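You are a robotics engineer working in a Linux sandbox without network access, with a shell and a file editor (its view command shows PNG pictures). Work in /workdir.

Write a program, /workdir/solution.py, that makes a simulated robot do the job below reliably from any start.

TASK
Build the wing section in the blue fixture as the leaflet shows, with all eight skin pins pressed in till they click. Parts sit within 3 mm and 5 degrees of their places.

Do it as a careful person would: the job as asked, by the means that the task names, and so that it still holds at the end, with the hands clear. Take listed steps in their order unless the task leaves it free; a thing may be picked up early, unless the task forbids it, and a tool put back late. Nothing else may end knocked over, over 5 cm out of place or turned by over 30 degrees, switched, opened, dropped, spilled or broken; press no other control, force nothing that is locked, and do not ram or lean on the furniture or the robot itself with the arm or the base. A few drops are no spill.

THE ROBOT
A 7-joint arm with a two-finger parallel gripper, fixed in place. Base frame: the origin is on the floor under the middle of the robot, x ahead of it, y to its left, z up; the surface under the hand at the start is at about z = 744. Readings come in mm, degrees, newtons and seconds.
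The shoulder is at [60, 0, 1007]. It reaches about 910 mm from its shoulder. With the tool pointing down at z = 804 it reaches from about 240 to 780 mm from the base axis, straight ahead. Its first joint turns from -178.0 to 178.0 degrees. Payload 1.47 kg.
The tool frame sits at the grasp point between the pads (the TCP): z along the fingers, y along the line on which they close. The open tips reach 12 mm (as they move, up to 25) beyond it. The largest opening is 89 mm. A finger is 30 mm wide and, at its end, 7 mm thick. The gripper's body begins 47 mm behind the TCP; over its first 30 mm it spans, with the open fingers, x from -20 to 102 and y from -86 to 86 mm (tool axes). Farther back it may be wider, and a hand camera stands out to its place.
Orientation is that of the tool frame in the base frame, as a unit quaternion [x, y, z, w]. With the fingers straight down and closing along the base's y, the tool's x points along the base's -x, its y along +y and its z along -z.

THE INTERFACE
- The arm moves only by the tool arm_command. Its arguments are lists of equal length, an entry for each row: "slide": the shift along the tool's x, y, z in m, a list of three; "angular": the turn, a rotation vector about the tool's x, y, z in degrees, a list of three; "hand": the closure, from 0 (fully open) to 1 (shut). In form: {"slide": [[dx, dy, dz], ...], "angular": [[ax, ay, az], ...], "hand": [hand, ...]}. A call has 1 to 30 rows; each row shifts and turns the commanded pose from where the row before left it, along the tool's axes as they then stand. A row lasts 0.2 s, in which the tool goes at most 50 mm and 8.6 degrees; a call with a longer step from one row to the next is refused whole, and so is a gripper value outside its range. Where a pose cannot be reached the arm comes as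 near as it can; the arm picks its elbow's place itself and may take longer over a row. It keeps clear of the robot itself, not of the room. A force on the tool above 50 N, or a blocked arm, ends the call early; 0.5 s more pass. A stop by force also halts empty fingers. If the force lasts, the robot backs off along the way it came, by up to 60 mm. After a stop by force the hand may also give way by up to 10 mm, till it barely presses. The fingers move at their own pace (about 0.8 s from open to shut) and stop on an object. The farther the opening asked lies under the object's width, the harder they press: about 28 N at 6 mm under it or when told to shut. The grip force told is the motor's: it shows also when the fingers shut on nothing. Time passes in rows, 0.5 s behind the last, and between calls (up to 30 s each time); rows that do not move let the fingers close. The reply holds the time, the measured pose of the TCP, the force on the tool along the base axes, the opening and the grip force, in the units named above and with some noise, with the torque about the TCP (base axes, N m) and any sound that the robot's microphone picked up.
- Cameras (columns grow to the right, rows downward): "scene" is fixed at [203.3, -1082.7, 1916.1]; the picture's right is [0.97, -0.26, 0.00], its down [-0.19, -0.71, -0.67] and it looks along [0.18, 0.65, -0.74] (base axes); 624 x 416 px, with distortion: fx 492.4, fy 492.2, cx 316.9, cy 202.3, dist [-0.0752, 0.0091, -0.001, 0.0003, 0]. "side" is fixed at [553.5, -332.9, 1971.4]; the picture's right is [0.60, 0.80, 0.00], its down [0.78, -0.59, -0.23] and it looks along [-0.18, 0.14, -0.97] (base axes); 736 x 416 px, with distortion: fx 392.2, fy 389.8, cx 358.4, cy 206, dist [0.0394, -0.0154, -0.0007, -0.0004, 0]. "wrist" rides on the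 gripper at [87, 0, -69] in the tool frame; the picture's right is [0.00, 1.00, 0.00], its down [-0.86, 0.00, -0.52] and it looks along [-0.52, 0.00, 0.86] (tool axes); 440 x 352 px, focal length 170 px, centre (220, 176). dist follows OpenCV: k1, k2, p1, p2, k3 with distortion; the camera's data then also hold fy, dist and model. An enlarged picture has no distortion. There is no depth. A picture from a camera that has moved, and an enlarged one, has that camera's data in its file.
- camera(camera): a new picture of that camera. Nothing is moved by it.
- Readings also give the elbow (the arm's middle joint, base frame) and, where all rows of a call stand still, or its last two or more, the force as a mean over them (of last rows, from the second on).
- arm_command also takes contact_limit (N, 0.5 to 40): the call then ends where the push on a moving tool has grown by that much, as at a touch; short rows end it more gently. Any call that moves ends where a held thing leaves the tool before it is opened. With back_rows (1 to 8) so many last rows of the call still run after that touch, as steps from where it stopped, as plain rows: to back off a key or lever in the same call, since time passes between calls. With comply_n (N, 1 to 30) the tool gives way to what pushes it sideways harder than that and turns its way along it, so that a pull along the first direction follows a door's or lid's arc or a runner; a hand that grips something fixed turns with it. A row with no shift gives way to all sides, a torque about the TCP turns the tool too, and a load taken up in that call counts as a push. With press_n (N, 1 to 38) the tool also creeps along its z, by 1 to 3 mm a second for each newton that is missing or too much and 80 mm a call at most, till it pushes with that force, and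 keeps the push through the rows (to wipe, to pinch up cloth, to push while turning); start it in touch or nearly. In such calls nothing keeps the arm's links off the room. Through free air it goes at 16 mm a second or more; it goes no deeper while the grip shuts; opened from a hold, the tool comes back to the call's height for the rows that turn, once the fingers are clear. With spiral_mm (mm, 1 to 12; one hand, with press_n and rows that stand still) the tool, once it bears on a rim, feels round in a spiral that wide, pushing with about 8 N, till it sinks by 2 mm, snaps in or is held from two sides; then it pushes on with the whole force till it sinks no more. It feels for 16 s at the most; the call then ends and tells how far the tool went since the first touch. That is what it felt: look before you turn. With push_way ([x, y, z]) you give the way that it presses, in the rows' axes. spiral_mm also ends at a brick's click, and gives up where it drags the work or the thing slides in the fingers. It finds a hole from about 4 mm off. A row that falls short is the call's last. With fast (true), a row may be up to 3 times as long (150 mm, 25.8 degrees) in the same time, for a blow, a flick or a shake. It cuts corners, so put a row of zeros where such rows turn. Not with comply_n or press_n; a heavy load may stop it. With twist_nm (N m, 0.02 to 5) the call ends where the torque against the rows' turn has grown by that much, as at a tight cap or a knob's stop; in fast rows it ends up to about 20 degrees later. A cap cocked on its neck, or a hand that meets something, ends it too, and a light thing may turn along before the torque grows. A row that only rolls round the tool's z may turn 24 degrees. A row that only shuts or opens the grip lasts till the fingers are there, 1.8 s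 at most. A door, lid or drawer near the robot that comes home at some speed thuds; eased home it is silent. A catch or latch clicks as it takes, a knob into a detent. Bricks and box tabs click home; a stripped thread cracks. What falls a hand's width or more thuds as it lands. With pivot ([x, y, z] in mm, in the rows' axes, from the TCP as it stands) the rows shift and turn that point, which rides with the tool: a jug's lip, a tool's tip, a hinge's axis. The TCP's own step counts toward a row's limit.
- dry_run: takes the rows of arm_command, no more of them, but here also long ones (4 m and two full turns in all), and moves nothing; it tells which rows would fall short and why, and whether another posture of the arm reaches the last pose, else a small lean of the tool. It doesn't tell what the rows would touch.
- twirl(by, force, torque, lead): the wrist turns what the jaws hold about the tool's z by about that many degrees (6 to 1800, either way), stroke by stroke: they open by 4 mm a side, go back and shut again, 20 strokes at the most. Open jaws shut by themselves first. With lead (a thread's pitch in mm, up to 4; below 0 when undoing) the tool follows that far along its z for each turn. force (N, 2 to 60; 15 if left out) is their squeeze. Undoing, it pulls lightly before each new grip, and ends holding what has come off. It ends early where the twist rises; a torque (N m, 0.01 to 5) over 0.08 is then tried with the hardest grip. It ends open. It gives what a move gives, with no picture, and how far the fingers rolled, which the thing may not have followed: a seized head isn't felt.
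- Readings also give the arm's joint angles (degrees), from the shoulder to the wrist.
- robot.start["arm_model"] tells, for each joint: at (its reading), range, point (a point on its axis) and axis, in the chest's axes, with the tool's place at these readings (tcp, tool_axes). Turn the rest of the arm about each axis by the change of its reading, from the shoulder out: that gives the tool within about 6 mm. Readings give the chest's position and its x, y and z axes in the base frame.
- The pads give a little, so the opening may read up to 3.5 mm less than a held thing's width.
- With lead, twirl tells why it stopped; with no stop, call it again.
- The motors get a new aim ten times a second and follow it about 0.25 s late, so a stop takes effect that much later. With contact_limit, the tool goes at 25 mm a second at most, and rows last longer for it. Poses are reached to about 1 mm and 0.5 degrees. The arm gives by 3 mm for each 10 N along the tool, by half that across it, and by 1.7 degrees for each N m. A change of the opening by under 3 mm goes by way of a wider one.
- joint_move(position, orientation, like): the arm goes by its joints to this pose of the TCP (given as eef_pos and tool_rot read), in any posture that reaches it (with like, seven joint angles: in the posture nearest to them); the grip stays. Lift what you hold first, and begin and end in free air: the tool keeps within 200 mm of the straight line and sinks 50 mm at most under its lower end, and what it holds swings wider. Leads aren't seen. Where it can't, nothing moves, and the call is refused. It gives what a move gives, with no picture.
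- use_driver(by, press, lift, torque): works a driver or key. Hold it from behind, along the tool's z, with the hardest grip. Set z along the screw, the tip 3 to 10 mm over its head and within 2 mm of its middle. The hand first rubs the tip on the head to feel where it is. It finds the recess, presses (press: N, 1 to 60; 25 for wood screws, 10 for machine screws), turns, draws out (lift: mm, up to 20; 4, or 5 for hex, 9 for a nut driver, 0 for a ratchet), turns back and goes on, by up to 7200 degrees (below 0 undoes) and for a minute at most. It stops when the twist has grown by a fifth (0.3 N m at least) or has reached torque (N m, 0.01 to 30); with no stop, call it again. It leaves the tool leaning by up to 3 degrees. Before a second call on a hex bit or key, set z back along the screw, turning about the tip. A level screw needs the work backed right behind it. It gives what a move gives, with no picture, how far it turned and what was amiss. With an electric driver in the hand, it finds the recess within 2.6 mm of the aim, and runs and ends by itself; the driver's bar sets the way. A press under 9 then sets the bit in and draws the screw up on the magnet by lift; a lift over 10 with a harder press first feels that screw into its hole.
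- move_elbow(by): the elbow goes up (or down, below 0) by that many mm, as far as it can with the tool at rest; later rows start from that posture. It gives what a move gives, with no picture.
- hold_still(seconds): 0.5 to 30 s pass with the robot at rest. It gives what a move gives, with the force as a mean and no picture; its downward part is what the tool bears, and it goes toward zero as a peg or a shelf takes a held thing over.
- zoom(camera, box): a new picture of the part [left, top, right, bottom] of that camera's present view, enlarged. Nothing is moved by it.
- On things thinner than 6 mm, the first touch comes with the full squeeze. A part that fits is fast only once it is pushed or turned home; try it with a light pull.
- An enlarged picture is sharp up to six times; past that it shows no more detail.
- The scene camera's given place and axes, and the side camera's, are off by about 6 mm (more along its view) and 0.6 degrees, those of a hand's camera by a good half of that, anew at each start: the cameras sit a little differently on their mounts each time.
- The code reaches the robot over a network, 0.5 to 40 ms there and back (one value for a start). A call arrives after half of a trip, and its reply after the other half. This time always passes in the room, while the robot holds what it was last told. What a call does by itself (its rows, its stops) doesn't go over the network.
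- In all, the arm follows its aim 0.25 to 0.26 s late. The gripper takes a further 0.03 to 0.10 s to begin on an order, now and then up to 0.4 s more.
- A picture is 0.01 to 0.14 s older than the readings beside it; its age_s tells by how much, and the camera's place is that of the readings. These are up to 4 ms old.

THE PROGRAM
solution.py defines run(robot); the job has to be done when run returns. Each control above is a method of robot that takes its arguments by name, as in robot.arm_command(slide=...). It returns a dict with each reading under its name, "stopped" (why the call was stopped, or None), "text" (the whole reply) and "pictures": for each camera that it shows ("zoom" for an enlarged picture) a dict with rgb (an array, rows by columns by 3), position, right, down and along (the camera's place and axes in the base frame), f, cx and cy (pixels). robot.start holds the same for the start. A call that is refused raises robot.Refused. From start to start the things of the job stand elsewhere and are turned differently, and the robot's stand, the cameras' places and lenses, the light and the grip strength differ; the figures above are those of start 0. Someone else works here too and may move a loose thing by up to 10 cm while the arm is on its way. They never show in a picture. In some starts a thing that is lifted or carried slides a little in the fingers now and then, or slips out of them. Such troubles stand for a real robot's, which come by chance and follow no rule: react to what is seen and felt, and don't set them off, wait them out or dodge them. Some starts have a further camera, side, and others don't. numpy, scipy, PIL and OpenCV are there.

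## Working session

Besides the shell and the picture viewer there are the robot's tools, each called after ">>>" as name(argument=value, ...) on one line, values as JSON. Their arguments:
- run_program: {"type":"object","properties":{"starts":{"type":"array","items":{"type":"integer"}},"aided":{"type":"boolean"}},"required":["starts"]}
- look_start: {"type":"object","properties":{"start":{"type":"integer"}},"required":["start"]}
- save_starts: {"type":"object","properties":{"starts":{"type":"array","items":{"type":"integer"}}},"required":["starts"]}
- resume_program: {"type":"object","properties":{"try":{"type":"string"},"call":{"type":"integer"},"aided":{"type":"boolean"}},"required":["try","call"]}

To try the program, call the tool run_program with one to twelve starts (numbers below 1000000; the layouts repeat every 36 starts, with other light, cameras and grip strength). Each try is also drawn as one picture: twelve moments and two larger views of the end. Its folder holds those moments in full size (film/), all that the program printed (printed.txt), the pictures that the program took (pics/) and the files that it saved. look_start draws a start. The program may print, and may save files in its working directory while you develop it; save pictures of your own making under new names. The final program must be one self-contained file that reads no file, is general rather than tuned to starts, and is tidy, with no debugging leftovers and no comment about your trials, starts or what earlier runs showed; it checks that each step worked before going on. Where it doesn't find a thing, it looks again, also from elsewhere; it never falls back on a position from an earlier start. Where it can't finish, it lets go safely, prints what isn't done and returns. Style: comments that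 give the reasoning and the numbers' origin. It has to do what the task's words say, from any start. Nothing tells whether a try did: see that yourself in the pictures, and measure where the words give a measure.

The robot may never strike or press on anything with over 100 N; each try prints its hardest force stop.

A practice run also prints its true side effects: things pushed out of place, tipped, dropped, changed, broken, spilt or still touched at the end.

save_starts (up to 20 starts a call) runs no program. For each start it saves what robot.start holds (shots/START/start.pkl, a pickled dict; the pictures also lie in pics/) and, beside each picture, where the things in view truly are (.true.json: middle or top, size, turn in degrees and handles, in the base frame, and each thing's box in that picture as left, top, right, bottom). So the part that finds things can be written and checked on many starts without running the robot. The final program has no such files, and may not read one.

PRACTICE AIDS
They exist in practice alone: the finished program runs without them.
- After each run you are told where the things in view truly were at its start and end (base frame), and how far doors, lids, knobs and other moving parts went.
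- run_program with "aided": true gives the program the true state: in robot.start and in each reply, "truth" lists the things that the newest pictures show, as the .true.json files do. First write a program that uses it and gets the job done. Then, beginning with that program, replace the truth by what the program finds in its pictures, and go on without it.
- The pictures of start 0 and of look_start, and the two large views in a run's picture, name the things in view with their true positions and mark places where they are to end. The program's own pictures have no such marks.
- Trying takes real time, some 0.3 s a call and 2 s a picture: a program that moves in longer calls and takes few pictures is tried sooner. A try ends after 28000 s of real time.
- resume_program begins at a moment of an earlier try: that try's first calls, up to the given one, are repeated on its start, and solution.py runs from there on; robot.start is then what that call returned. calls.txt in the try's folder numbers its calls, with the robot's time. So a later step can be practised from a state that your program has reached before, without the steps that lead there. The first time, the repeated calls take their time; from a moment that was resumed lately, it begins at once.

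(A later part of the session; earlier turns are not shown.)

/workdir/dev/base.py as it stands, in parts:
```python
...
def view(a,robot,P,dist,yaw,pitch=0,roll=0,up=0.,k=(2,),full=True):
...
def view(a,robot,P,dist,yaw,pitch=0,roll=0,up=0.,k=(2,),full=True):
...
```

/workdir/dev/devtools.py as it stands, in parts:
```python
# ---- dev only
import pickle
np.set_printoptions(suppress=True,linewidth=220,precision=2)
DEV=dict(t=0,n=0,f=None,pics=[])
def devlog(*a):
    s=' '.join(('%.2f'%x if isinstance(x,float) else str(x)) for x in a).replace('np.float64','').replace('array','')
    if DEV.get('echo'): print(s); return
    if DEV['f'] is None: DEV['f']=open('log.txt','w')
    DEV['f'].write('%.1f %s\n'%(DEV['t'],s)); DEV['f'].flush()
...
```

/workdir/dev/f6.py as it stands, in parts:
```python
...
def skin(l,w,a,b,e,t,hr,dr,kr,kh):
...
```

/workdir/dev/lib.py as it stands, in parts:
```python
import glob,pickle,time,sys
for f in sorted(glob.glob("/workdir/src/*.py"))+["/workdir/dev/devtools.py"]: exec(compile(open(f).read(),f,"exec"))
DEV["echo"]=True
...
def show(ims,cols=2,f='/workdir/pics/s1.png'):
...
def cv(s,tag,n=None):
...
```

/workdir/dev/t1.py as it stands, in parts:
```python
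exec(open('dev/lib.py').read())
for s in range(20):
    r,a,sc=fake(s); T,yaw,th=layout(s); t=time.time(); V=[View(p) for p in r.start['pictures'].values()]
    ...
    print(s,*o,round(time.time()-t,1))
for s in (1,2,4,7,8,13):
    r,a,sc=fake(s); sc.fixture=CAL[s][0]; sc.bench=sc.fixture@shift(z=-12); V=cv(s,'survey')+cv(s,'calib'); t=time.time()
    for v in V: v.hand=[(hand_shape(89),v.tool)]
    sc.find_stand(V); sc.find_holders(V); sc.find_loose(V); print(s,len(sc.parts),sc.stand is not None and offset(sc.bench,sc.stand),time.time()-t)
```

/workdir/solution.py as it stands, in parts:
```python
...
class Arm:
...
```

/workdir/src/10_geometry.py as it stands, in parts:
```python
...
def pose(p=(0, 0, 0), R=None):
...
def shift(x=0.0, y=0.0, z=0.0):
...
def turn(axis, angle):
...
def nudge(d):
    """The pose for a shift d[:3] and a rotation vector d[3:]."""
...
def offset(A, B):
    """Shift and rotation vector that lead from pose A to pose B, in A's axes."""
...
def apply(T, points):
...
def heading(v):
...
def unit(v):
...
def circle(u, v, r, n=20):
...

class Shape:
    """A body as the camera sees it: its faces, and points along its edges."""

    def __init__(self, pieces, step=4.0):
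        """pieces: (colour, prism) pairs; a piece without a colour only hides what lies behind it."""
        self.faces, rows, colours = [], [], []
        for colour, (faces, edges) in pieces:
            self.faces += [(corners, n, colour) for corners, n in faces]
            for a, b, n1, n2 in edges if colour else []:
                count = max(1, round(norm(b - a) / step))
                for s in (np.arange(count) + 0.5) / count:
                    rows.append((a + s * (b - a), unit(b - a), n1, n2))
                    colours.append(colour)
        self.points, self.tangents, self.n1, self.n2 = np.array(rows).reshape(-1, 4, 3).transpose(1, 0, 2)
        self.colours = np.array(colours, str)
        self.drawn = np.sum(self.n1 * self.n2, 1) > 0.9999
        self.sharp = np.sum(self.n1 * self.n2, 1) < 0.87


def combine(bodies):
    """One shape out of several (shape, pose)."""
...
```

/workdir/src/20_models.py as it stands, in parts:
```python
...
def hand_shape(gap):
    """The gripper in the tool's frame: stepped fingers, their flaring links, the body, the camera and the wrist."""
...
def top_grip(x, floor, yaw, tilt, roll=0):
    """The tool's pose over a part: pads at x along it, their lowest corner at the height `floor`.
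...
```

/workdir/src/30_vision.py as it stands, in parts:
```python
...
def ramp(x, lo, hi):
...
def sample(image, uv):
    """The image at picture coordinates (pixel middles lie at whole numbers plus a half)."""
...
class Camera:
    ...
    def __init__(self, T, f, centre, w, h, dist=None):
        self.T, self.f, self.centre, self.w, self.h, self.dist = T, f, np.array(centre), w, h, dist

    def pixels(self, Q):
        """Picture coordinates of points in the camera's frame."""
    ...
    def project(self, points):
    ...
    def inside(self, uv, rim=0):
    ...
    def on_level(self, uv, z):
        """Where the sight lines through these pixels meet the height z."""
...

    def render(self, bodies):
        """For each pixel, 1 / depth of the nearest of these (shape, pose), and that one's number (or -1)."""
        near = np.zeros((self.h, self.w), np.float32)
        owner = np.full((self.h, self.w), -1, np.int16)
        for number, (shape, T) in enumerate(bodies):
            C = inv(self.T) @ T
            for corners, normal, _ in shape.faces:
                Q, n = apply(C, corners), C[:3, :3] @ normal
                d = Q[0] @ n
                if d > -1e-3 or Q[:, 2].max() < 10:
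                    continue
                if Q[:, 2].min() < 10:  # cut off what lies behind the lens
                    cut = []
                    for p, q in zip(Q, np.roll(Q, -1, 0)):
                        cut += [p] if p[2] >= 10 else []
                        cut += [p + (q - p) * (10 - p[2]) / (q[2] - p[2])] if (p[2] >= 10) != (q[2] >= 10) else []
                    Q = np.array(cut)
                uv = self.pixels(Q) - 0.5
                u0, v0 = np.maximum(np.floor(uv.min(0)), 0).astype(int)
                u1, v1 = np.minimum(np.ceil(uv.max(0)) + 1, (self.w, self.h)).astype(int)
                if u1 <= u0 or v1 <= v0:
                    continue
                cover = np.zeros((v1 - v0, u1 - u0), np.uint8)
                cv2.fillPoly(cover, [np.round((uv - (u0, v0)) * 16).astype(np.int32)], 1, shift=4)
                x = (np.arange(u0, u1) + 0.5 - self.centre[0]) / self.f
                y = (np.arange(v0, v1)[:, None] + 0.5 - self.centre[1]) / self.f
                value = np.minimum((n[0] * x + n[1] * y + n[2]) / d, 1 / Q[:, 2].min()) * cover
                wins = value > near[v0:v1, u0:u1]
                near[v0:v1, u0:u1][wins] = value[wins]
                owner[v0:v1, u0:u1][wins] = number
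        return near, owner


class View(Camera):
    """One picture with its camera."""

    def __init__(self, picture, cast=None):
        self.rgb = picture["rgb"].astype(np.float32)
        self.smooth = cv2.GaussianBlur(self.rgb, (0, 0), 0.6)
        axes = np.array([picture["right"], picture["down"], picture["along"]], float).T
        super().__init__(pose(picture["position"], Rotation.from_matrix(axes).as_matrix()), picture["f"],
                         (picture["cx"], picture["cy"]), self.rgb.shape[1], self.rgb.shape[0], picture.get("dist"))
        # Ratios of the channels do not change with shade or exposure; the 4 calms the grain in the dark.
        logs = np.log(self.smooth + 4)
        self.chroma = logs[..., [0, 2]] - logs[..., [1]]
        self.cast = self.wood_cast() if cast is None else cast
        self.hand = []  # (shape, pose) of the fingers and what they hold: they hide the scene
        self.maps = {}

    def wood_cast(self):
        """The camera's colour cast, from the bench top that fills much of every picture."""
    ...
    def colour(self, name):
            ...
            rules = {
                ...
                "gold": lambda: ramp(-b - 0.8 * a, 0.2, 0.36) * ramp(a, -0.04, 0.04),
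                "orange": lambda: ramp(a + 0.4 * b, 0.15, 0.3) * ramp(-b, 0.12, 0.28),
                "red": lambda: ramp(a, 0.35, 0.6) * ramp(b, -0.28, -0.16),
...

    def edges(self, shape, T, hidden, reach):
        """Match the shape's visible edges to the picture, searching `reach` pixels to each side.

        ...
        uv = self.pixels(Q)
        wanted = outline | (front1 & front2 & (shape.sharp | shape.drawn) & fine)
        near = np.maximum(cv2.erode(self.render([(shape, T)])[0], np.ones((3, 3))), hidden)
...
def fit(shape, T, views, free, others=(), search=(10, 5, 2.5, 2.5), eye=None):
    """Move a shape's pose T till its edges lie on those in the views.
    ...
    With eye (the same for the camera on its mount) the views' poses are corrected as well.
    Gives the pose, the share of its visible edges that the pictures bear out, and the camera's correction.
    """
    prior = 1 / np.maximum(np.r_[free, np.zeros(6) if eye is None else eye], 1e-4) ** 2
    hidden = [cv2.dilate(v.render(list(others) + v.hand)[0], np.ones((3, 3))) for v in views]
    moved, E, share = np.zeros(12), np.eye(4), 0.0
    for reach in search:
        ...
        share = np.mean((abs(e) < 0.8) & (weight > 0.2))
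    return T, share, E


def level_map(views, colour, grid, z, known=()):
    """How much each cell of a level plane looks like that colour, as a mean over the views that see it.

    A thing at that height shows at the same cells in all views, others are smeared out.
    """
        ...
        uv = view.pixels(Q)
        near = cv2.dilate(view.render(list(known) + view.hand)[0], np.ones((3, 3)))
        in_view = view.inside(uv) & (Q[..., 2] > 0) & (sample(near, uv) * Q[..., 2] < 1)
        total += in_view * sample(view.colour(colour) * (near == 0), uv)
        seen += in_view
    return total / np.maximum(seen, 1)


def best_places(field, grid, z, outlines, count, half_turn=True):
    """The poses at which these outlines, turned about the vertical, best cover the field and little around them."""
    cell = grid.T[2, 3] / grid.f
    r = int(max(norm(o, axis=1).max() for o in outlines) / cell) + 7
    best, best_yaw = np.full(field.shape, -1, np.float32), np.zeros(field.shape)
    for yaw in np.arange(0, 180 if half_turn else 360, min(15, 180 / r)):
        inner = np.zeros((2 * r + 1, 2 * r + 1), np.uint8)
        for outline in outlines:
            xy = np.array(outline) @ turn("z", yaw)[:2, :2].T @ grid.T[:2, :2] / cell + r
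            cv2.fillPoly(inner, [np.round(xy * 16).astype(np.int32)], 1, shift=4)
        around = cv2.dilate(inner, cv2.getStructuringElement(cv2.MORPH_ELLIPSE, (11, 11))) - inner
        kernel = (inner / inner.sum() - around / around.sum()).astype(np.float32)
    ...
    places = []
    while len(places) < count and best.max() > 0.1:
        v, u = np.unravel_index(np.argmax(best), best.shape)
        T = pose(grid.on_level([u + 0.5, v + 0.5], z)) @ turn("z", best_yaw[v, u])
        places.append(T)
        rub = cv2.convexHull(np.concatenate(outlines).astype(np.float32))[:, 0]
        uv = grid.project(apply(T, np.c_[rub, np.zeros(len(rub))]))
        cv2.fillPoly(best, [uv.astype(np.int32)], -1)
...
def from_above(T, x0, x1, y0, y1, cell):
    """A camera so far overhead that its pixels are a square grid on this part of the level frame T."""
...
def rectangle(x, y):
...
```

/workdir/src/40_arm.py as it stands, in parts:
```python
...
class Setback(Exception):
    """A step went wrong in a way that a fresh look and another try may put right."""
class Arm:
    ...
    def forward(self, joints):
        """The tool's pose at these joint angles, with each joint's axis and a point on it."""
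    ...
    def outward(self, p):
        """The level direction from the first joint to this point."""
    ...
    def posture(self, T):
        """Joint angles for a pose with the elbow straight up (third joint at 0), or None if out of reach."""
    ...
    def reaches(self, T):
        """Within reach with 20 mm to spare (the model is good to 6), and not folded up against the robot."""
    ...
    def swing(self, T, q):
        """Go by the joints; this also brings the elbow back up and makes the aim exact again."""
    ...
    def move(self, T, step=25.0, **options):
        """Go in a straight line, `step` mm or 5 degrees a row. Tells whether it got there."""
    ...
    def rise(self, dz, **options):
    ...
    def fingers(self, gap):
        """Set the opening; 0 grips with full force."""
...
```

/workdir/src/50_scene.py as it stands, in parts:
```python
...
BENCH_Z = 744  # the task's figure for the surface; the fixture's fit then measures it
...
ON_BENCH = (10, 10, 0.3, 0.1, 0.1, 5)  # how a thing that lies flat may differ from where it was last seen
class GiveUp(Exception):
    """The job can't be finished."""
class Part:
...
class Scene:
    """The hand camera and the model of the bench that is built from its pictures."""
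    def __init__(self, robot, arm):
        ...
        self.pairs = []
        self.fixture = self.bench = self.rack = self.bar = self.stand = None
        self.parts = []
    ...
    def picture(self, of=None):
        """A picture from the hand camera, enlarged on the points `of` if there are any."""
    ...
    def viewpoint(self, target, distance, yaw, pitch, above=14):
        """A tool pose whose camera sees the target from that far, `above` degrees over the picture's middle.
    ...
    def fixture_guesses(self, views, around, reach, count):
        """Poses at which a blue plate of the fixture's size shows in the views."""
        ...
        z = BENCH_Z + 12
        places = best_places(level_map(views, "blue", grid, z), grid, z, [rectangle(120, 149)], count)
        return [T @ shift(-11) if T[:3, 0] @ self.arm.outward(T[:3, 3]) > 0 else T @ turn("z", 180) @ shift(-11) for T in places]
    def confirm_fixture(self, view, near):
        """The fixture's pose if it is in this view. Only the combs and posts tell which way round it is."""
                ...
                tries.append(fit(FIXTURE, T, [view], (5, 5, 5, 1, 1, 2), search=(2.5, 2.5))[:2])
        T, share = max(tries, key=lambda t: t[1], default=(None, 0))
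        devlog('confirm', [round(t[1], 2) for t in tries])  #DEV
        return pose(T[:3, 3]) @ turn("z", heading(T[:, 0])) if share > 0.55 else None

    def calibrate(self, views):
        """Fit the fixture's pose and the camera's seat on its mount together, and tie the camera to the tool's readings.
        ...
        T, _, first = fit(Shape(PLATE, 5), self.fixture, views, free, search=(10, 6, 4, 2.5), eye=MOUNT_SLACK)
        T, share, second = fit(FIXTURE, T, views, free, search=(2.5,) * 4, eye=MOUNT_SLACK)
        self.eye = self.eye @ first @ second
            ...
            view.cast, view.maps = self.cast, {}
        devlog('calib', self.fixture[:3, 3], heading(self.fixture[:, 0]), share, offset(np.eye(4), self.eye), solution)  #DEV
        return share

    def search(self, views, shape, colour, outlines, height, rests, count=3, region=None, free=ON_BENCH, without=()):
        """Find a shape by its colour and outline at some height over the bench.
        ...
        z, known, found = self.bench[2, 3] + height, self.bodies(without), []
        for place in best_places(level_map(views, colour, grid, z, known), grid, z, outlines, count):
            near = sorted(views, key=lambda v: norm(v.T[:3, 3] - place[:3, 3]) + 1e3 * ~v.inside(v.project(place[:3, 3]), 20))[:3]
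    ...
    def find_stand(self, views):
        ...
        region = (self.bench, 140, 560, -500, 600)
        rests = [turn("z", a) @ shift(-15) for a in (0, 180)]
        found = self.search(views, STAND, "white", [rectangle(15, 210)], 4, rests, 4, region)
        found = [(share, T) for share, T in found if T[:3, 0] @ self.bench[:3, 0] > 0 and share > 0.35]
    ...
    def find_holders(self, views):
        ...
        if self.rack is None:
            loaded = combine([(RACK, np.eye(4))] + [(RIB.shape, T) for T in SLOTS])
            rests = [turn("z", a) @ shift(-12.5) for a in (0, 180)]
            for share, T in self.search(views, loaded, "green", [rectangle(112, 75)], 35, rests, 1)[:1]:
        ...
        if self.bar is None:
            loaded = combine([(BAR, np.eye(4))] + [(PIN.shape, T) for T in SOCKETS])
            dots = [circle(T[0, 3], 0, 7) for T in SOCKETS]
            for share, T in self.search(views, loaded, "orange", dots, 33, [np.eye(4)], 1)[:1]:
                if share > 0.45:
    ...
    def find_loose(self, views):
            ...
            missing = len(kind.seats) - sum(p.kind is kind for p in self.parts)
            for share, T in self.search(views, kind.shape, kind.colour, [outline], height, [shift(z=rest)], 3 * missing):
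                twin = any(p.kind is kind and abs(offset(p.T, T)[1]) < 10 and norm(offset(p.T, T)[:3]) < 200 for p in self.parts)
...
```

```bash
cd /workdir && python3 - <<'E'
s=open('src/10_geometry.py').read()
a=s.index('class Shape:')
s=s[:a]+'''def placed(pieces, T):
    """The same (colour, prism) pairs, moved to the pose T."""
    R = T[:3, :3]
    return [(colour, ([(apply(T, corners), R @ n) for corners, n in faces],
                      [(apply(T, a), apply(T, b), R @ n1, R @ n2) for a, b, n1, n2 in edges]))
            for colour, (faces, edges) in pieces]


class Shape:
    """A body as the camera sees it: its faces, and points along its edges."""

    def __init__(self, pieces, step=4.0):
        """pieces: (colour, prism) pairs; a piece without a colour only hides what lies behind it."""
        self.pieces = pieces
        faces = [(corners, n, colour or "") for colour, (faces, _) in pieces for corners, n in faces]
        self.corners = np.vstack([corners for corners, _, _ in faces])
        self.starts = np.cumsum([0] + [len(corners) for corners, _, _ in faces])
        self.normals, self.paints = np.array([n for _, n, _ in faces]), np.array([colour for _, _, colour in faces])
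        rows, colours = [], []
        for colour, (_, edges) in pieces:
            for a, b, n1, n2 in edges if colour else []:
                count = max(1, round(norm(b - a) / step))
                for s in (np.arange(count) + 0.5) / count:
                    rows.append((a + s * (b - a), unit(b - a), n1, n2))
                    colours.append(colour)
        self.points, self.tangents, self.n1, self.n2 = np.array(rows).reshape(-1, 4, 3).transpose(1, 0, 2)
        self.colours = np.array(colours)
        bend = np.sum(self.n1 * self.n2, 1)
        self.distinct = (bend < 0.87) | (bend > 0.9999)  # a bend of over 30 degrees, or a drawn line
'''
open('src/10_geometry.py','w').write(s)
s=open('src/30_vision.py').read()
a=s.index('    def render('); b=s.index('class View(')
s=s[:a]+'''    def render(self, bodies):
        """For each pixel, 1 / depth of the nearest face of these (shape, pose), and that face's number (or -1)."""
        near = np.zeros((self.h, self.w), np.float32)
        which = np.full((self.h, self.w), -1, np.int16)
        size = (self.w, self.h)
        for shape, T in bodies:
            C, first = inv(self.T) @ T, shape.starts[:-1]
            corners, normals = apply(C, shape.corners), shape.normals @ C[:3, :3].T
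            pixels, offsets = self.pixels(corners) - 0.5, np.sum(corners[first] * normals, 1)
            lo = np.clip(np.floor(np.minimum.reduceat(pixels, first)), 0, size).astype(int)
            hi = np.clip(np.ceil(np.maximum.reduceat(pixels, first)) + 1, 0, size).astype(int)
            nearest, farthest = np.minimum.reduceat(corners[:, 2], first), np.maximum.reduceat(corners[:, 2], first)
            for i in np.flatnonzero((offsets < -1e-3) & (farthest > 10) & np.all(hi > lo, 1)):
                (u0, v0), (u1, v1), uv = lo[i], hi[i], pixels[first[i]:shape.starts[i + 1]]
                if nearest[i] < 10:  # cut off what lies behind the lens
                    Q, cut = corners[first[i]:shape.starts[i + 1]], []
                    for p, q in zip(Q, np.roll(Q, -1, 0)):
                        cut += [p] if p[2] >= 10 else []
                        cut += [p + (q - p) * (10 - p[2]) / (q[2] - p[2])] if (p[2] >= 10) != (q[2] >= 10) else []
                    uv = self.pixels(np.array(cut)) - 0.5
                cover = np.zeros((v1 - v0, u1 - u0), np.uint8)
                cv2.fillPoly(cover, [((uv - lo[i]) * 16).astype(np.int32)], 1, shift=4)
                n = normals[i] / offsets[i]
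                value = np.minimum(n[0] * self.xs[u0:u1] + (n[1] * self.ys[v0:v1] + n[2]), 1 / max(nearest[i], 10)) * cover
                wins = value > near[v0:v1, u0:u1]
                near[v0:v1, u0:u1][wins] = value[wins]
                which[v0:v1, u0:u1][wins] = i
        return near, which


'''+s[b:]
s=s.replace('''np.array(centre), w, h, dist
''','''np.array(centre), w, h, dist
        self.xs, self.ys = (np.arange(w) + 0.5 - centre[0]) / f, (np.arange(h)[:, None] + 0.5 - centre[1]) / f
''').replace("(shape.sharp | shape.drawn)","shape.distinct")
s=s.replace('''        self.maps = {}
''','''        self.maps = {}
        self.last_hidden = None, None
''')
s=s.replace('''    def edges(self''','''    def hidden(self, others):
        """1 / depth of these bodies and the hand, grown by a pixel."""
        bodies = list(others) + self.hand
        key = self.T.tobytes(), [T.tobytes() for _, T in bodies]
        if key != self.last_hidden[0]:
            self.last_hidden = key, cv2.dilate(self.render(bodies)[0], np.ones((3, 3)))
        return self.last_hidden[1]

    def cover(self, shape, T, others):
        """Of the pixels where the shape should show: how many have its colour, and how many there are."""
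        near, which = self.render([(shape, T)])
        shows = cv2.erode((near > self.hidden(others)).astype(np.uint8), np.ones((2, 2))) > 0
        counts = np.zeros(2)
        for name in set(shape.paints) - {""}:
            own = shows & np.append(shape.paints == name, False)[which]
            counts += (self.colour(name)[own] > 0.3).sum(), own.sum()
        return counts

    def edges(self''')
s=s.replace('''    hidden = [cv2.dilate(v.render(list(others) + v.hand)[0], np.ones((3, 3))) for v in views]
''','''    hidden = [v.hidden(others) for v in views]
''').replace('''        near = cv2.dilate(view.render(list(known) + view.hand)[0], np.ones((3, 3)))
''','''        near = view.hidden(known)
''')
s=s.replace('''    Gives the pose, the share of its visible edges that the pictures bear out, and the camera's correction.''','''    Gives the pose, how well the pictures bear it out (0 to 1, by edges and colour), and the camera's correction.''')
s=s.replace('''    return T, share, E
''','''    coloured, showing = sum(v.cover(shape, T, others) for v in views)
    return T, (share + coloured / max(showing, 30)) / 2, E
''')
s=s.replace('''    best, best_yaw = np.full''','''    x, y, w, h = cv2.boundingRect((field > 0.1).astype(np.uint8))
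    field = field[y:y + h + 1, x:x + w + 1]
    best, best_yaw = np.full''').replace("best.max() > 0.1","best.max() > 0.04").replace("grid.on_level([u + 0.5, v + 0.5], z)) @","grid.on_level([x + u + 0.5, y + v + 0.5], z)) @").replace("uv = grid.project(apply(T, np.c_[rub, np.zeros(len(rub))]))","uv = grid.project(apply(T, np.c_[rub, np.zeros(len(rub))])) - (x, y)")
open('src/30_vision.py','w').write(s)
s=open('src/50_scene.py').read()
s=s.replace("combine([(RACK, np.eye(4))] + [(RIB.shape, T) for T in SLOTS])","Shape(sum((placed(RIB_BODY, T) for T in SLOTS), RACK.pieces), 6)")
s=s.replace("combine([(BAR, np.eye(4))] + [(PIN.shape, T) for T in SOCKETS])","Shape(sum((placed(PIN_BODY, T) for T in SOCKETS), BAR.pieces))")
s=s.replace("[turn(\"z\", a) @ shift(-12.5) for a in (0, 180)]","[turn(\"z\", a) @ shift(-12.5, y) for a in (0, 180) for y in (-30, 0, 30)]")
s=s.replace("dots = [circle(T[0, 3], 0, 7) for T in SOCKETS]\n            ","").replace("\"orange\", dots, 33, [np.eye(4)]","\"orange\", [rectangle(133, 7)], 33, [shift(x) for x in (-24, 0, 24)]")
s=s.replace("[shift(z=rest)], 3 * missing)","[shift(z=rest)], 2 * missing)").replace("for a in (0, 180)]\n        found = self.search(views, STAND, \"white\", [rectangle(15, 210)], 4, rests, 4, region)","for a in (0, 180)]\n        found = self.search(views, STAND, \"white\", [rectangle(15, 210)], 4, rests, 3, region)")
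open('src/50_scene.py','w').write(s)
s=open('dev/t1.py').read(); a=s.index('for s in range(20)'); b=s.index('for s in (1,2,4'); open('dev/t1.py','w').write(s[:a]+s[b:].replace("(1,2,4,7,8,13)","(4,7,8)"))
s=open('dev/devtools.py').read().replace("s=' '.join(","s=re.sub(r'[ ()\\[\\]]+|\\.(?=[,\\]])',' ',' '.join(").replace(".replace('array','')",".replace('array','')).replace(' ,',',')").replace("import pickle","import pickle,re"); open('dev/devtools.py','w').write(s)
E
python3 -m cProfile -s tottime dev/t1.py 2>&1 | cut -c1-230 | head -38
```

```text
search white 0.74, 237, -32, -12 , 0.0, 264, -31, -12 , 0.57, 253, 54, -12 , 0.0, 284, 47, -12 , 0.63, 261, -104, -12 , 0.0, 293, -98, -12  
search green 0.36, -10, 197, -12 , 0.49, -10, 231, -12 , 0.75, -10, 265, -12 , 0.59, 10, 265, -12 , 0.36, 9, 231, -12 , 0.26, 7, 198, -12  
search orange 
search white 0.94, -29, -351, -12 , 0.42, 147, 625, -12  
search gold 0.9, -40, 403, -6 , 0.81, -23, 477, -6 , 0.43, 86, 374, -6 , 0.38, -152, 463, -6  
search grey 0.66, 28, -176, -12 , 0.54, -42, -231, -12 , 0.66, -17, -454, -12 , 0.0, 131, 651, -12  
4 10 [236.79 -31.76   0.    -0.    -0.     3.7 ] 11.141685724258423
search white 0.73, 204, 32, -12 , 0.2, 236, 36, -12 , 0.5, 233, -17, -12 , 0.0, 261, -9, -12 , 0.47, 233, -187, -12 , 0.15, 249, -182, -12  
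search green 0.37, -10, 197, -12 , 0.49, -10, 231, -12 , 0.74, -10, 265, -12 , 0.59, 10, 265, -12 , 0.36, 10, 231, -12 , 0.27, 10, 199, -12  
search orange 
search white 0.98, 131, -332, -12 , 0.0, 149, 619, -12  
search gold 0.88, -5, 412, -6 , 0.75, -43, 489, -6 , 0.42, -139, 411, -6 , 0.34, 83, 509, -6  
search grey 0.67, 3, -232, -12 , 0.81, -28, -182, -12 , 0.0, 134, 651, -12 , 0.0, -136, -671, -12  
7 10 [203.53  32.24   0.03  -0.04  -0.     8.67] 12.144775867462158
search white 0.78, 245, 50, -12 , 0.0, 271, 53, -12 , 0.0, 274, -169, -12 , 0.0, 304, -164, -12 , 0.0, 279, 166, -12 , 0.59, 246, 167, -12  
search green 0.4, -10, 197, -12 , 0.53, -10, 231, -12 , 0.8, -10, 265, -12 , 0.62, 10, 265, -12 , 0.38, 10, 232, -12 , 0.28, 10, 198, -12  
search orange 0.54, -32, -456, -12 , 0.76, -0, -456, -12 , 0.48, 24, -456, -12  
search white 0.93, -11, -307, -12 , 0.44, 142, 628, -12  
search gold 0.84, -10, 490, -6 , 0.88, 145, 379, -6 , 0.44, -130, 463, -6 , 0.35, 118, 519, -6  
search grey 0.81, 44, -180, -12 , 0.0, 131, 651, -12 , 0.0, -136, -671, -12 , 0.0, 134, -671, -12  
8 17 [244.55  49.74   0.    -0.     0.     8.8 ] 13.965753555297852
         1930941 function calls (1915605 primitive calls) in 40.217 seconds

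   Ordered by: internal time

   ncalls  tottime  percall  cumtime  percall filename:lineno(function)
     1161   14.764    0.013   14.764    0.013 {filter2D}
      789    4.142    0.005    5.788    0.007 30_vision.py:43(render)
    36394    2.422    0.000    2.422    0.000 {method 'reduce' of 'numpy.ufunc' objects}
     5620    1.458    0.000    1.458    0.000 30_vision.py:23(pixels)
      602    1.302    0.002    1.302    0.002 {remap}
    21410    1.289    0.000    1.304    0.000 10_geometry.py:32(apply)
       18    1.016    0.056   16.962    0.942 30_vision.py:229(best_places)
      531    0.826    0.002    4.791    0.009 30_vision.py:131(edges)
       69    0.637    0.009    8.895    0.129 30_vision.py:175(fit)
       18    0.613    0.034   10.013    0.556 30_vision.py:211(level_map)
    57953    0.484    0.000    0.484    0.000 {method 'astype' of 'numpy.ndarray' objects}
    38131    0.452    0.000    0.452    0.000 {fillPoly}
```

```bash
cd /workdir && cat > dev/t2.py <<'E'
exec(open('dev/lib.py').read())
ims=[]
for s in (4,7):
    v=cv(s,'survey',0); b=(slice(20,240),slice(190,380))
    for im in (v.rgb,v.colour('orange')[...,None]*np.ones(3)*255,v.colour('grey')[...,None]*np.ones(3)*255,v.colour('white')[...,None]*np.ones(3)*255): ims.append(cv2.resize(im[b].astype(np.uint8),None,fx=2,fy=2))
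show(ims,4)
E
python3 dev/t2.py
```

```text
(no output)
```

View /workdir/pics/s1.png

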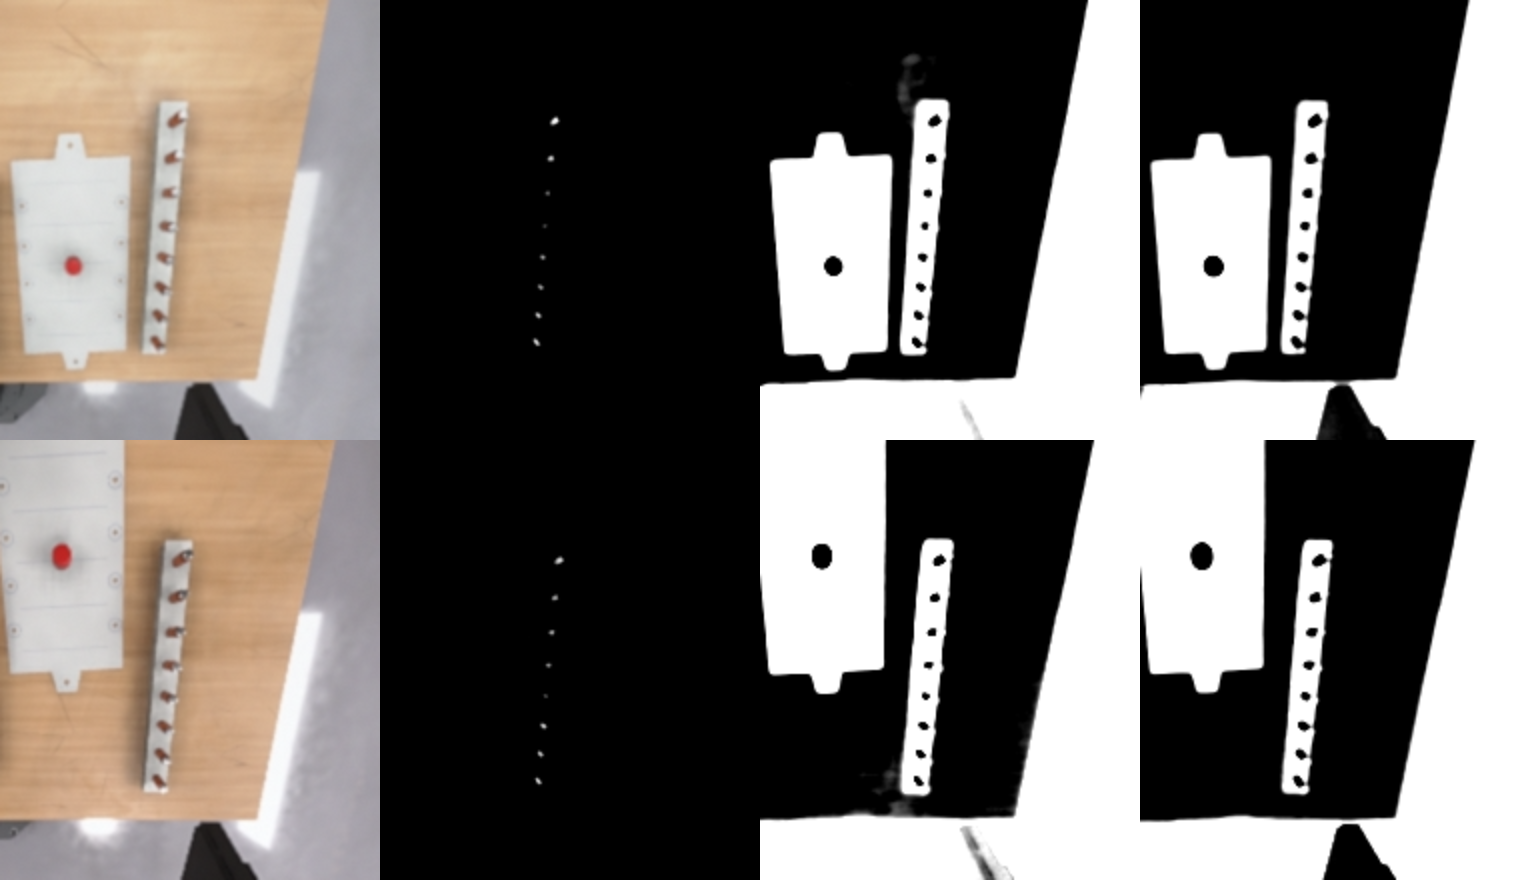

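```bash
cd /workdir && python3 - <<'E'
s=open('src/30_vision.py').read()
s=s.replace('''ramp(a + 0.4 * b, 0.15, 0.3) * ramp(-b, 0.12, 0.28)''','''ramp(a + 0.4 * b, 0.15, 0.26) * ramp(-b, 0.1, 0.22)''')
s=s.replace('''as a mean over the views that see it.
''','''as a mean over the views that see it.
''').replace('''    A thing at that height shows at the same cells in all views, others are smeared out.''','''    A thing at that height shows at the same cells in all views, others are smeared out. Closer views count more.''')
s=s.replace('''        total += in_view * sample(view.colour(colour) * (near == 0), uv)
        seen += in_view
    return total / np.maximum(seen, 1)''','''        weight = in_view * view.f ** 2 / np.sum(Q ** 2, -1)
        total += weight * sample(view.colour(colour) * (near == 0), uv)
        seen += weight
    return total / np.maximum(seen, 1e-6)''')
s=s.replace("(11, 11))) - inner","(9, 9))) - inner").replace("count, half_turn=True):","count):").replace("180 if half_turn else 360","180")
s=s.replace("outlines, count):","outline, count):").replace('''max(norm(o, axis=1).max() for o in outlines)''','norm(outline, axis=1).max()')
s=s.replace('''        for outline in outlines:
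            xy = np.array(outline) @ turn("z", yaw)[:2, :2].T @ grid.T[:2, :2] / cell + r
            cv2.fillPoly(inner, [np.round(xy * 16).astype(np.int32)], 1, shift=4)
''','''        xy = outline @ turn("z", yaw)[:2, :2].T @ grid.T[:2, :2] / cell + r
        cv2.fillPoly(inner, [np.round(xy * 16).astype(np.int32)], 1, shift=4)
''').replace('''        rub = cv2.convexHull(np.concatenate(outlines).astype(np.float32))[:, 0]
''','').replace("np.c_[rub, np.zeros(len(rub))]","np.c_[outline, np.zeros(len(outline))]").replace("these outlines, turned about the vertical, best cover the field and little around them","this outline, turned about the vertical, best covers the field and little around it")
open('src/30_vision.py','w').write(s)
s=open('src/50_scene.py').read()
s=s.replace("[rectangle(120, 149)]","rectangle(120, 149)")
a=s.index('    def search(')
s=s[:a]+'''    def find_bench(self, views):
        """The bench top's outline: the hull of the wood that joins up with the fixture."""
        grid = from_above(self.bench, -500, 800, -900, 900, 5)
        wood = cv2.morphologyEx((level_map(views, "wood", grid, self.bench[2, 3]) > 0.5).astype(np.uint8), cv2.MORPH_OPEN, np.ones((3, 3)))
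        patches = cv2.findContours(cv2.dilate(wood, np.ones((9, 9))), cv2.RETR_EXTERNAL, cv2.CHAIN_APPROX_SIMPLE)[0]
        if not patches:
            raise GiveUp("the bench top can't be made out")
        rim = apply(inv(self.bench), grid.on_level(max(patches, key=cv2.contourArea)[:, 0] + 0.5, self.bench[2, 3]))
        lo, hi = rim.min(0) + 20, rim.max(0) - 20  # less what it was grown by
        self.extent = lo[0], hi[0], lo[1], hi[1]
        devlog('bench', np.array(self.extent))  #DEV

    def search(self, views, shape, colour, outline, height, rests, count, region=None, free=ON_BENCH, without=()):
        """Find a shape by its colour and outline at some height over the bench.

        rests: its possible poses relative to the outline. Gives (score, pose) pairs, the best first.
        """
        grid = from_above(self.bench, *(region or self.extent), 3)
        z, known, found = self.bench[2, 3] + height, self.bodies(without), []
        for place in best_places(level_map(views, colour, grid, z, known), grid, z, outline, count):
            near = sorted(views, key=lambda v: norm(v.T[:3, 3] - place[:3, 3]) / v.f + 9 * ~v.inside(v.project(place[:3, 3]), 20))[:3]
            for rest in rests:
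                T, score, _ = fit(shape, place @ shift(z=-height) @ rest, near, free, known, search=(8, 4, 2.5, 2.5))
                found.append((score, T))
        found.sort(key=lambda f: -f[0])
        devlog('search', colour, [(round(s, 2), apply(inv(self.fixture), T[:3, 3]).round()) for s, T in found[:4]])  #DEV
        return found

    def find_stand(self, views):
        """The leaflet's stand, by its white front edge behind the fixture: the one tall thing near the work."""
        rests = [turn("z", a) @ shift(-15) for a in (0, 180)]
        found = self.search(views, STAND, "white", rectangle(15, 210), 4, rests, 3, (140,) + self.extent[1:])
        self.stand = next((T for score, T in found if T[:3, 0] @ self.bench[:3, 0] > 0 and score > 0.5), None)

    def find_holders(self, views):
        """The rack with its ribs and the bar with its pins, each fitted as one body."""
        if self.rack is None:  # seen from one side the green is smeared, so the neighbouring slots are tried too
            loaded = Shape(sum((placed(RIB_BODY, T) for T in SLOTS), RACK.pieces), 6)
            rests = [turn("z", a) @ shift(-12.5, y) for a in (0, 180) for y in (-30, 0, 30)]
            for score, T in self.search(views, loaded, "green", rectangle(112, 75), 35, rests, 1)[:1]:
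                if score > 0.62:
                    self.rack = T
                    self.parts += [Part(RIB, T @ slot) for slot in SLOTS]
        if self.bar is None:
            loaded = Shape(sum((placed(PIN_BODY, T) for T in SOCKETS), BAR.pieces))
            for score, T in self.search(views, loaded, "white", rectangle(146, 14), 20, [np.eye(4)], 4)[:1]:
                if score > 0.62:
                    self.bar = T
                    self.parts += [Part(PIN, T @ socket) for socket in SOCKETS]

    def find_loose(self, views):
        """The skin, the stringers and the spars where they lie on the bench; each hides from the next search."""
        for kind, outline, height, rest in ((SKIN, np.array(SKIN_OUTLINE, float), 3, 0), (STRINGER, rectangle(122, 6), 8, 6),
                                            (SPAR, rectangle(122, 7), 36, 0)):
            missing = len(kind.seats) - sum(p.kind is kind for p in self.parts)
            if not missing:
                continue
            for score, T in self.search(views, kind.shape, kind.colour, outline, height, [shift(z=rest)], missing + 2):
                twin = any(p.kind is kind and abs(offset(p.T, T)[1]) < 12 and norm(offset(p.T, T)[:3]) < 200 for p in self.parts)
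                if missing and score > 0.55 and not twin:
                    self.parts.append(Part(kind, T))
                    missing -= 1

    def missing(self):
        return [kind.name for kind in STEPS if sum(p.kind is kind for p in self.parts) < len(kind.seats)]

    def refit(self, part, views, free, search=(8, 4, 2.5, 2.5)):
        """The part's pose in these views, starting from where it is thought to be, and its score."""
        return fit(part.kind.shape, part.T, views, free, self.bodies([part]), search)[:2]
'''
s=s.replace("self.fixture = self.bench = self.rack","self.fixture = self.bench = self.extent = self.rack")
s=s.replace("T, share = max(tries","T, score = max(tries").replace("if share > 0.55 else None","if score > 0.65 else None").replace("T, share, second","T, score, second").replace("[:, 0]), share, offset","[:, 0]), score, offset").replace("        return share\n","        return score\n")
open('src/50_scene.py','w').write(s)
E
sed -i 's/sc.find_stand(V);/sc.find_bench(V); sc.find_stand(V);/' dev/t1.py; python3 dev/t1.py 2>&1 | cut -c1-230
cat > src/60_job.py <<'E'
# ---------------------------------------------------------------- the job

LOOK_HEIGHT = 110  # from this far over its grip the camera sees a whole part
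CARRY = 85  # a carried part's underside goes this high over the fixture's plate: 20 over the dowels
TOUCH = 8  # N; ends a descent that should meet nothing


class Grasp:
    """A way to take a part: the tool's pose in the part's frame, the opening, and which way round it goes in."""

    def __init__(self, part, grip, opening, seat, cost):
        self.part, self.grip, self.opening, self.seat, self.cost = part, grip, opening, seat, cost


def hand_points(T, gap):
    return apply(T, hand_shape(round(gap)).points)


class Job:
    def __init__(self, robot):
        self.robot = robot
        self.arm = Arm(robot)
        self.scene = Scene(robot, self.arm)

    # ---- getting about

    def travel(self, goal):
        """Go by the joints to a pose in free air, by way of a point further in or higher up if something is in the way."""
        arm, scene = self.arm, self.scene
        q_goal = arm.posture(goal)
        if q_goal is None:
            raise Setback("a pose is out of reach")
        route = [(goal, q_goal)]
        if scene.bench is not None:
            relief, points = scene.relief(), hand_shape(round(arm.gap)).points[::3]
            if scene.held:
                points = np.vstack([points, apply(scene.grip, scene.held.kind.shape.points[::2])])

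            def room(legs):
                stops = [arm.joints] + [q for _, q in legs]
                return min(relief.room(apply(arm.forward(a + s * (b - a))[0], points), 12)
                           for a, b in zip(stops, stops[1:]) for s in np.linspace(0, 1, 14)[1:-1])

            middle, best = arm.forward((arm.joints + q_goal) / 2)[0], room(route)
            for inward, up in ((0, 50), (80, 20), (80, 90), (160, 40), (160, 140), (100, 220), (220, 240)):
                if best > 8:
                    break
                via = pose(-inward * arm.outward(middle[:3, 3]) + (0, 0, up)) @ middle
                if arm.reaches(via):
                    detour = [(via, arm.posture(via)), (goal, q_goal)]
                    if room(detour) > best:
                        route, best = detour, room(detour)
            if len(route) > 1 or best < 8: devlog('route', len(route), best)  #DEV
        for T, q in route:
            arm.swing(T, q)
            if arm.stopped:
                raise Setback("stopped on the way: " + arm.stopped)

    def look(self, target, distance, yaw, pitch):
        """Take the camera to a viewpoint, or to the nearest one further in that the arm reaches."""
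        T = self.scene.viewpoint(target, distance, yaw, pitch)
        for inward in range(0, 400, 30):
            at = pose(-inward * self.arm.outward(T[:3, 3])) @ T
            if self.arm.reaches(at):
                return self.travel(at)
        raise Setback("no viewpoint is within reach")

    # ---- finding things

    def find_fixture(self):
        """The start's pictures give places to look at; failing those, the camera sweeps the space in front of the robot."""
        scene, arm = self.scene, self.arm
        views = [View(picture) for picture in self.robot.start["pictures"].values()]
        places = [T[:3, 3] for T in scene.fixture_guesses(views, (400, 0), 650, 2)]
        places = [p for p in places if 250 < norm(p[:2]) < 850]
        places += [apply(turn("z", a), (480, 0, BENCH_Z)) for a in (0, 45, -45, 90, -90)]
        arm.fingers(0)  # shut fingers hide least
        for place in places:
            self.look(place, 420, heading(arm.outward(place)), 12)
            view = scene.picture()
            scene.fixture = scene.confirm_fixture(view, place)
            if scene.fixture is not None:
                return view
        raise GiveUp("the blue fixture is nowhere to be seen")

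    def survey(self):
        """Look the bench over from above the stand's top, then the fixture from close by, and list the parts."""
        scene = self.scene
        views = [self.find_fixture()]
        F, yaw = scene.fixture, heading(scene.fixture[:, 0])
        for y in (420, 200, -200, -420):
            self.look(apply(F, (110, y, -12)), 440, yaw, 16)
            views += [scene.picture(), scene.picture(apply(F, [(-180, y, 0), (220, y, 0)]))]
        scene.calibrate(views)
        scene.find_bench(views)
        scene.find_stand(views)
        for turned, pitch in ((0, 15), (90, -13), (-90, -13), (0, -13)):
            self.look(apply(scene.fixture, (10, 0, 0)), 290, yaw + turned, pitch)
            views.append(scene.picture(apply(scene.fixture, FIXTURE.corners)))
        if scene.calibrate(views) < 0.7:
            raise GiveUp("the fixture doesn't match its pictures well enough to work on")
        scene.find_holders(views)
        scene.find_loose(views)
        for x, y in ((0, -400), (0, 420), (280, -400), (280, 420), (-60, -200), (-60, 200)):
            if scene.missing():
                self.look(apply(F, (x, y, -12)), 400, yaw, 5 + x / 12)
                views += [scene.picture(), scene.picture(apply(F, [(x - 180, y, 0), (x + 180, y, 0)]))]
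                scene.find_holders(views)
                scene.find_loose(views)
        if scene.missing():
            raise GiveUp("not found: " + ", ".join(scene.missing()))

    # ---- taking a part

    def plan(self, parts, seat):
        """The best way to take one of these parts so that the hand has room both there and at the seat."""
        arm, options = self.arm, []
        at_seat = self.scene.relief()
        for part in parts:
            kind, around = part.kind, self.scene.relief([part])
            for grip, cost in kind.grips:
                T = part.T @ grip
                # (opening to spare, room beside the fingers, cost): the finger's place is good to 1.5 mm.
                for spare, margin, penalty in ((14, 5, 0), (10, 3, 0.5), (7, 2, 1.5), (5, 1, 3.5)):
                    if around.room(hand_points(T, kind.width + spare), margin) > 1.5:
                        cost += penalty + abs(heading((turn("z", -heading(arm.outward(T[:3, 3]))) @ T)[:, 0])) / 200
                        options.append(Grasp(part, grip, kind.width + spare, None, cost))
                        break
        best = None
        for option in sorted(options, key=lambda o: o.cost):
            if best and option.cost >= best.cost:
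                break
            kind, T = option.part.kind, option.part.T @ option.grip
            if not (arm.reaches(T) and arm.reaches(shift(z=LOOK_HEIGHT) @ T)):
                continue
            for same in kind.turns:
                there = seat @ same @ option.grip
                short = max(0, 1.5 - at_seat.room(hand_points(there, kind.width + 8), 2))
                cost = option.cost + (short > 0) + abs(heading((turn("z", -heading(arm.outward(there[:3, 3]))) @ there)[:, 0])) / 200
                if short <= kind.early and (best is None or cost < best.cost) and arm.reaches(there) and arm.reaches(shift(z=70) @ there):
                    best = Grasp(option.part, option.grip, option.opening, seat @ same, cost)
        if best: devlog('plan', best.part.kind.name, apply(inv(self.scene.fixture), best.part.T[:3, 3]), 'grip', best.grip[:3, 3], best.grip[:3, 0], 'open', best.opening, 'cost', best.cost)  #DEV
        return best

    def approach(self, kind, seat):
        """Hover over the part to take and measure it there; it may have been moved since it was last seen."""
        arm, scene = self.arm, self.scene
        for _ in range(4):
            grasp = self.plan([p for p in scene.parts if p.kind is kind and p.seat is None], seat)
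            if grasp is None:
                raise GiveUp(f"there is no way to take the next {kind.name}")
            part, before = grasp.part, grasp.part.T
            self.travel(shift(z=LOOK_HEIGHT) @ part.T @ grasp.grip)
            arm.fingers(grasp.opening)
            view = scene.picture(apply(part.T, 2.5 * kind.shape.points if kind is PIN else kind.shape.points))
            free = (3, 3, 0.3, 1, 1, 0) if kind is PIN else (10, 3, 0.3, 1.5, 0.1, 1) if kind is RIB else ON_BENCH
            part.T, score = scene.refit(part, [view], free)
            devlog('hover', kind.name, offset(before, part.T), score); devtruth(self, part)  #DEV
            if score < 0.6:
                raise GiveUp(f"a {kind.name} is not where it was")
            if norm(offset(before, part.T)[:3]) < 3:
                return grasp
        raise Setback(f"the {kind.name} won't keep still")

    def take(self, grasp):
        arm, scene, part = self.arm, self.scene, grasp.part
        T = part.T @ grasp.grip
        arm.move(shift(z=50) @ T)
        if not arm.move(T, step=10, contact_limit=TOUCH):
            devlog('touch at', offset(T, arm.T), arm.force)  #DEV
            raise Setback("the fingers met something on the way down")
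        devlog('down', offset(T, arm.T), arm.force)  #DEV
        arm.fingers(0)
        if abs(arm.gap - part.kind.width) > 3.5:
            raise Setback(f"the fingers shut to {arm.gap} mm")
        # The pads square the part up and centre it; only its shift and tilt between them stay as they were.
        d = offset(grasp.grip, inv(part.T) @ arm.T) * (1, 0, 1, 0, 1, 0)
        scene.held, scene.grip = part, inv(grasp.grip @ nudge(d))
        devlog('grasped', arm.gap, arm.force)  #DEV
        arm.move(shift(z=self.carry_height(part.kind) - part.T[2, 3]) @ arm.aim)
        self.check_hold()

    def carry_height(self, kind):
        """The height of a carried part's origin. Pins already set stand 40 mm higher than the skin."""
        return self.scene.fixture[2, 3] + CARRY - kind.bottom + (20 if kind is PIN else 0)

    def check_hold(self):
        if self.arm.gap < self.scene.held.kind.width - 3.5:
            raise Setback("the part slipped out of the fingers")

    def measure_hold(self):
        """See how the part sits in the fingers. The pads fix three of its six freedoms."""
        scene, kind = self.scene, self.scene.held.kind
        self.check_hold()
        view = scene.picture(apply(self.arm.T @ scene.grip, kind.shape.points))
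        # Seen from the tool, the part can slide along x and z and turn about y; a round one can also turn about itself.
        shape, free = Shape(placed(kind.shape.pieces, scene.grip), 1.5), (3, 0.3, 3, 0.15, 2, 2 if kind is SKIN else 0.15)
        T, score, _ = fit(shape, view.tool, [view], free, search=(14, 7, 4, 2.5, 2.5, 2.5))
        devlog('hold', offset(view.tool, T), score)  #DEV
        scene.grip = inv(view.tool) @ T @ scene.grip
        devtruth(self, scene.held, view.tool @ scene.grip)  #DEV

    # ---- setting it in

    def insert(self, grasp):
        arm, scene, part = self.arm, self.scene, grasp.part
        kind, seat = part.kind, grasp.seat
        self.measure_hold()
        self.travel(shift(z=self.carry_height(kind) - seat[2, 3]) @ seat @ inv(scene.grip))
        self.measure_hold()
        home = seat @ inv(scene.grip)
        short = max(0, 1.5 - scene.relief().room(hand_points(home, kind.width + 8), 2))
        arm.move(shift(z=kind.lead + 6) @ home, step=12)
        free = arm.force
        devlog('above', offset(shift(z=kind.lead + 6) @ seat, arm.T @ scene.grip), 'short', short)  #DEV
        arm.move(shift(z=short - 4 if short == 0 else short) @ home, step=4, contact_limit=12)
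        devlog('in', offset(seat, arm.T @ scene.grip), seat[:3, :3].T @ (arm.force - free), arm.stopped)  #DEV
        for _ in range(3):
            if offset(seat, arm.T @ scene.grip)[2] < 1 + short:
                break
            arm.move(shift(z=short - 4 if short == 0 else short) @ home, step=2, contact_limit=8)
            devlog('more', offset(seat, arm.T @ scene.grip), seat[:3, :3].T @ (arm.force - free), arm.stopped)  #DEV
            if arm.force[2] - free[2] > 28:
                break
        part.T = arm.T @ scene.grip
        arm.fingers(kind.width + 8)
        scene.held = None
        arm.rise(20, step=8)
        if kind is PIN:
            arm.rise(20)
            arm.fingers(0)
            arm.move(shift(z=36.5 + 6 + 24.3) @ seat @ top_grip(0, 0, 0, 0) @ shift(0, 0, 25), step=10)
            for f in (10, 10, 10, 8):
                arm.rise(-14, step=2, contact_limit=f)
                devlog('press', apply(inv(seat), apply(arm.T, (0, 0, 24.3))), arm.force, arm.stopped)  #DEV
                if "click" in arm.text: break
            arm.rise(15, step=5)
        arm.move(shift(z=LOOK_HEIGHT - 20) @ home)
        view = scene.picture(apply(seat, 2.5 * kind.shape.points if kind is PIN else kind.shape.points))
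        part.T, score = scene.refit(part, [view], (3, 3, 3, 2, 2, 0 if kind is PIN else 2), search=(4, 2.5, 2.5))
        devlog('seated', kind.name, offset(seat, part.T), score); devtruth(self, part)  #DEV
        part.seat = seat

    def build(self):
        self.survey()
        for kind in STEPS:
            for seat in kind.seats:
                grasp = self.approach(kind, self.scene.fixture @ seat)
                self.take(grasp)
                self.insert(grasp)


def run(robot):
    job = Job(robot)
    try:
        job.build()
    except (GiveUp, Setback) as why:
        print("Not finished:", why)
    job.arm.rise(60)
E
cat >> dev/devtools.py <<'E'
def devtruth(job,part,T=None):
    T=part.T if T is None else T
    L=[t for t in DEV.get('truth') or [] if t['name'].split()[-1].replace('panel','skin')==part.kind.name]
    if L:
        c=apply(T,{'rib':(11.3,0,25),'spar':(0,0,18),'stringer':(0,0,0),'skin':(0,0,14.5),'pin':(0,0,11.4)}[part.kind.name])
        t=min(L,key=lambda t:norm(t['centre']-c)); devlog('      truth-est',T[:3,:3].T@(t['centre']-c),t['yaw'],t['tilt'])
E
cat > dev/build.sh <<'E'
#!/bin/bash
cd /workdir
if [ "$1" = final ]; then for f in src/*.py; do cat $f; echo; echo; done | grep -v '#DEV' | python3 -c "
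import sys,re; s=sys.stdin.read(); sys.stdout.write(re.sub(r'\n{4,}','\n\n\n',s).rstrip()+'\n')" > solution.py
else for f in src/*.py dev/devtools.py $1; do cat $f; echo; echo; done > solution.py; fi
python3 -c "import time;t=time.time();import solution;print('ok',round(time.time()-t,1))"; wc -l solution.py
E
chmod +x dev/build.sh; dev/build.sh
```

```text
bench -202.5 272.5 -612.5 587.5 
search white 0.74, 237, -29, -12 , 0.61, 234, 193, -12 , 0.0, 268, -29, -12 , 0.0, 244, -251, -12  
search green 0.75, -10, 265, -12 , 0.6, 9, 265, -12 , 0.49, -10, 231, -12 , 0.36, -10, 197, -12  
search white 0.76, 0, -457, -12 , 0.26, -201, -365, -12 , 0.19, 12, -179, -12 , 0.14, -183, -216, -12  
search white 0.94, -29, -351, -12 , 0.31, 20, -273, -12 , 0.31, -71, -277, -12  
search gold 0.9, -40, 403, -6 , 0.81, -23, 477, -6 , 0.39, 94, 372, -6 , 0.38, -154, 463, -6  
search grey 0.66, 28, -176, -12 , 0.61, 139, 591, -12 , 0.6, 128, -620, -12 , 0.54, -42, -231, -12  
4 18 [236.64 -29.49  -0.    -0.    -0.     3.66] 8.747632265090942
bench -202.5 292.5 -612.5 587.5 
search white 0.72, 204, 32, -12 , 0.43, 237, -216, -12 , 0.2, 239, 38, -12 , 0.18, 254, -212, -12  
search green 0.74, -10, 265, -12 , 0.58, 9, 265, -12 , 0.49, -10, 231, -12 , 0.37, -10, 197, -12  
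search white 0.74, -0, -457, -12 , 0.45, -59, -627, -12 , 0.38, -207, -359, -12 , 0.31, -207, -191, -12  
search white 0.97, 131, -332, -12 , 0.34, -3, -294, -12 , 0.28, -37, -200, -12  
search gold 0.88, -6, 412, -6 , 0.75, -43, 489, -6 , 0.4, -144, 411, -6 , 0.34, -166, 470, -6  
search grey 0.81, -28, -182, -12 , 0.63, 183, 591, -12 , 0.61, 46, 591, -12 , 0.6, 137, -621, -12  
7 18 [203.61  32.33   0.03  -0.03  -0.     8.68] 7.750855922698975
bench -202.5 322.5 -612.5 587.5 
search white 0.78, 245, 50, -12 , 0.71, 277, -168, -12 , 0.59, 248, 161, -12 , 0.0, 272, 54, -12  
search green 0.8, -10, 265, -12 , 0.62, 9, 265, -12 , 0.53, -10, 231, -12 , 0.4, -10, 197, -12  
search white 0.77, -0, -456, -12 , 0.29, 53, -185, -12 , 0.16, -193, -372, -12 , 0.13, -174, -218, -12  
search white 0.93, -11, -307, -12 , 0.4, -147, -275, -12 , 0.35, -0, -227, -12  
search gold 0.91, 154, 378, -6 , 0.84, -10, 490, -6 , 0.41, -140, 461, -6 , 0.37, 111, 517, -6  
search grey 0.81, 44, -180, -12 , 0.65, -206, 396, -12 , 0.61, 139, 590, -12 , 0.6, -18, 590, -12  
8 18 [244.57  49.72   0.    -0.     0.     8.8 ] 7.9258646965026855
ok 1.3
1106 solution.py
```

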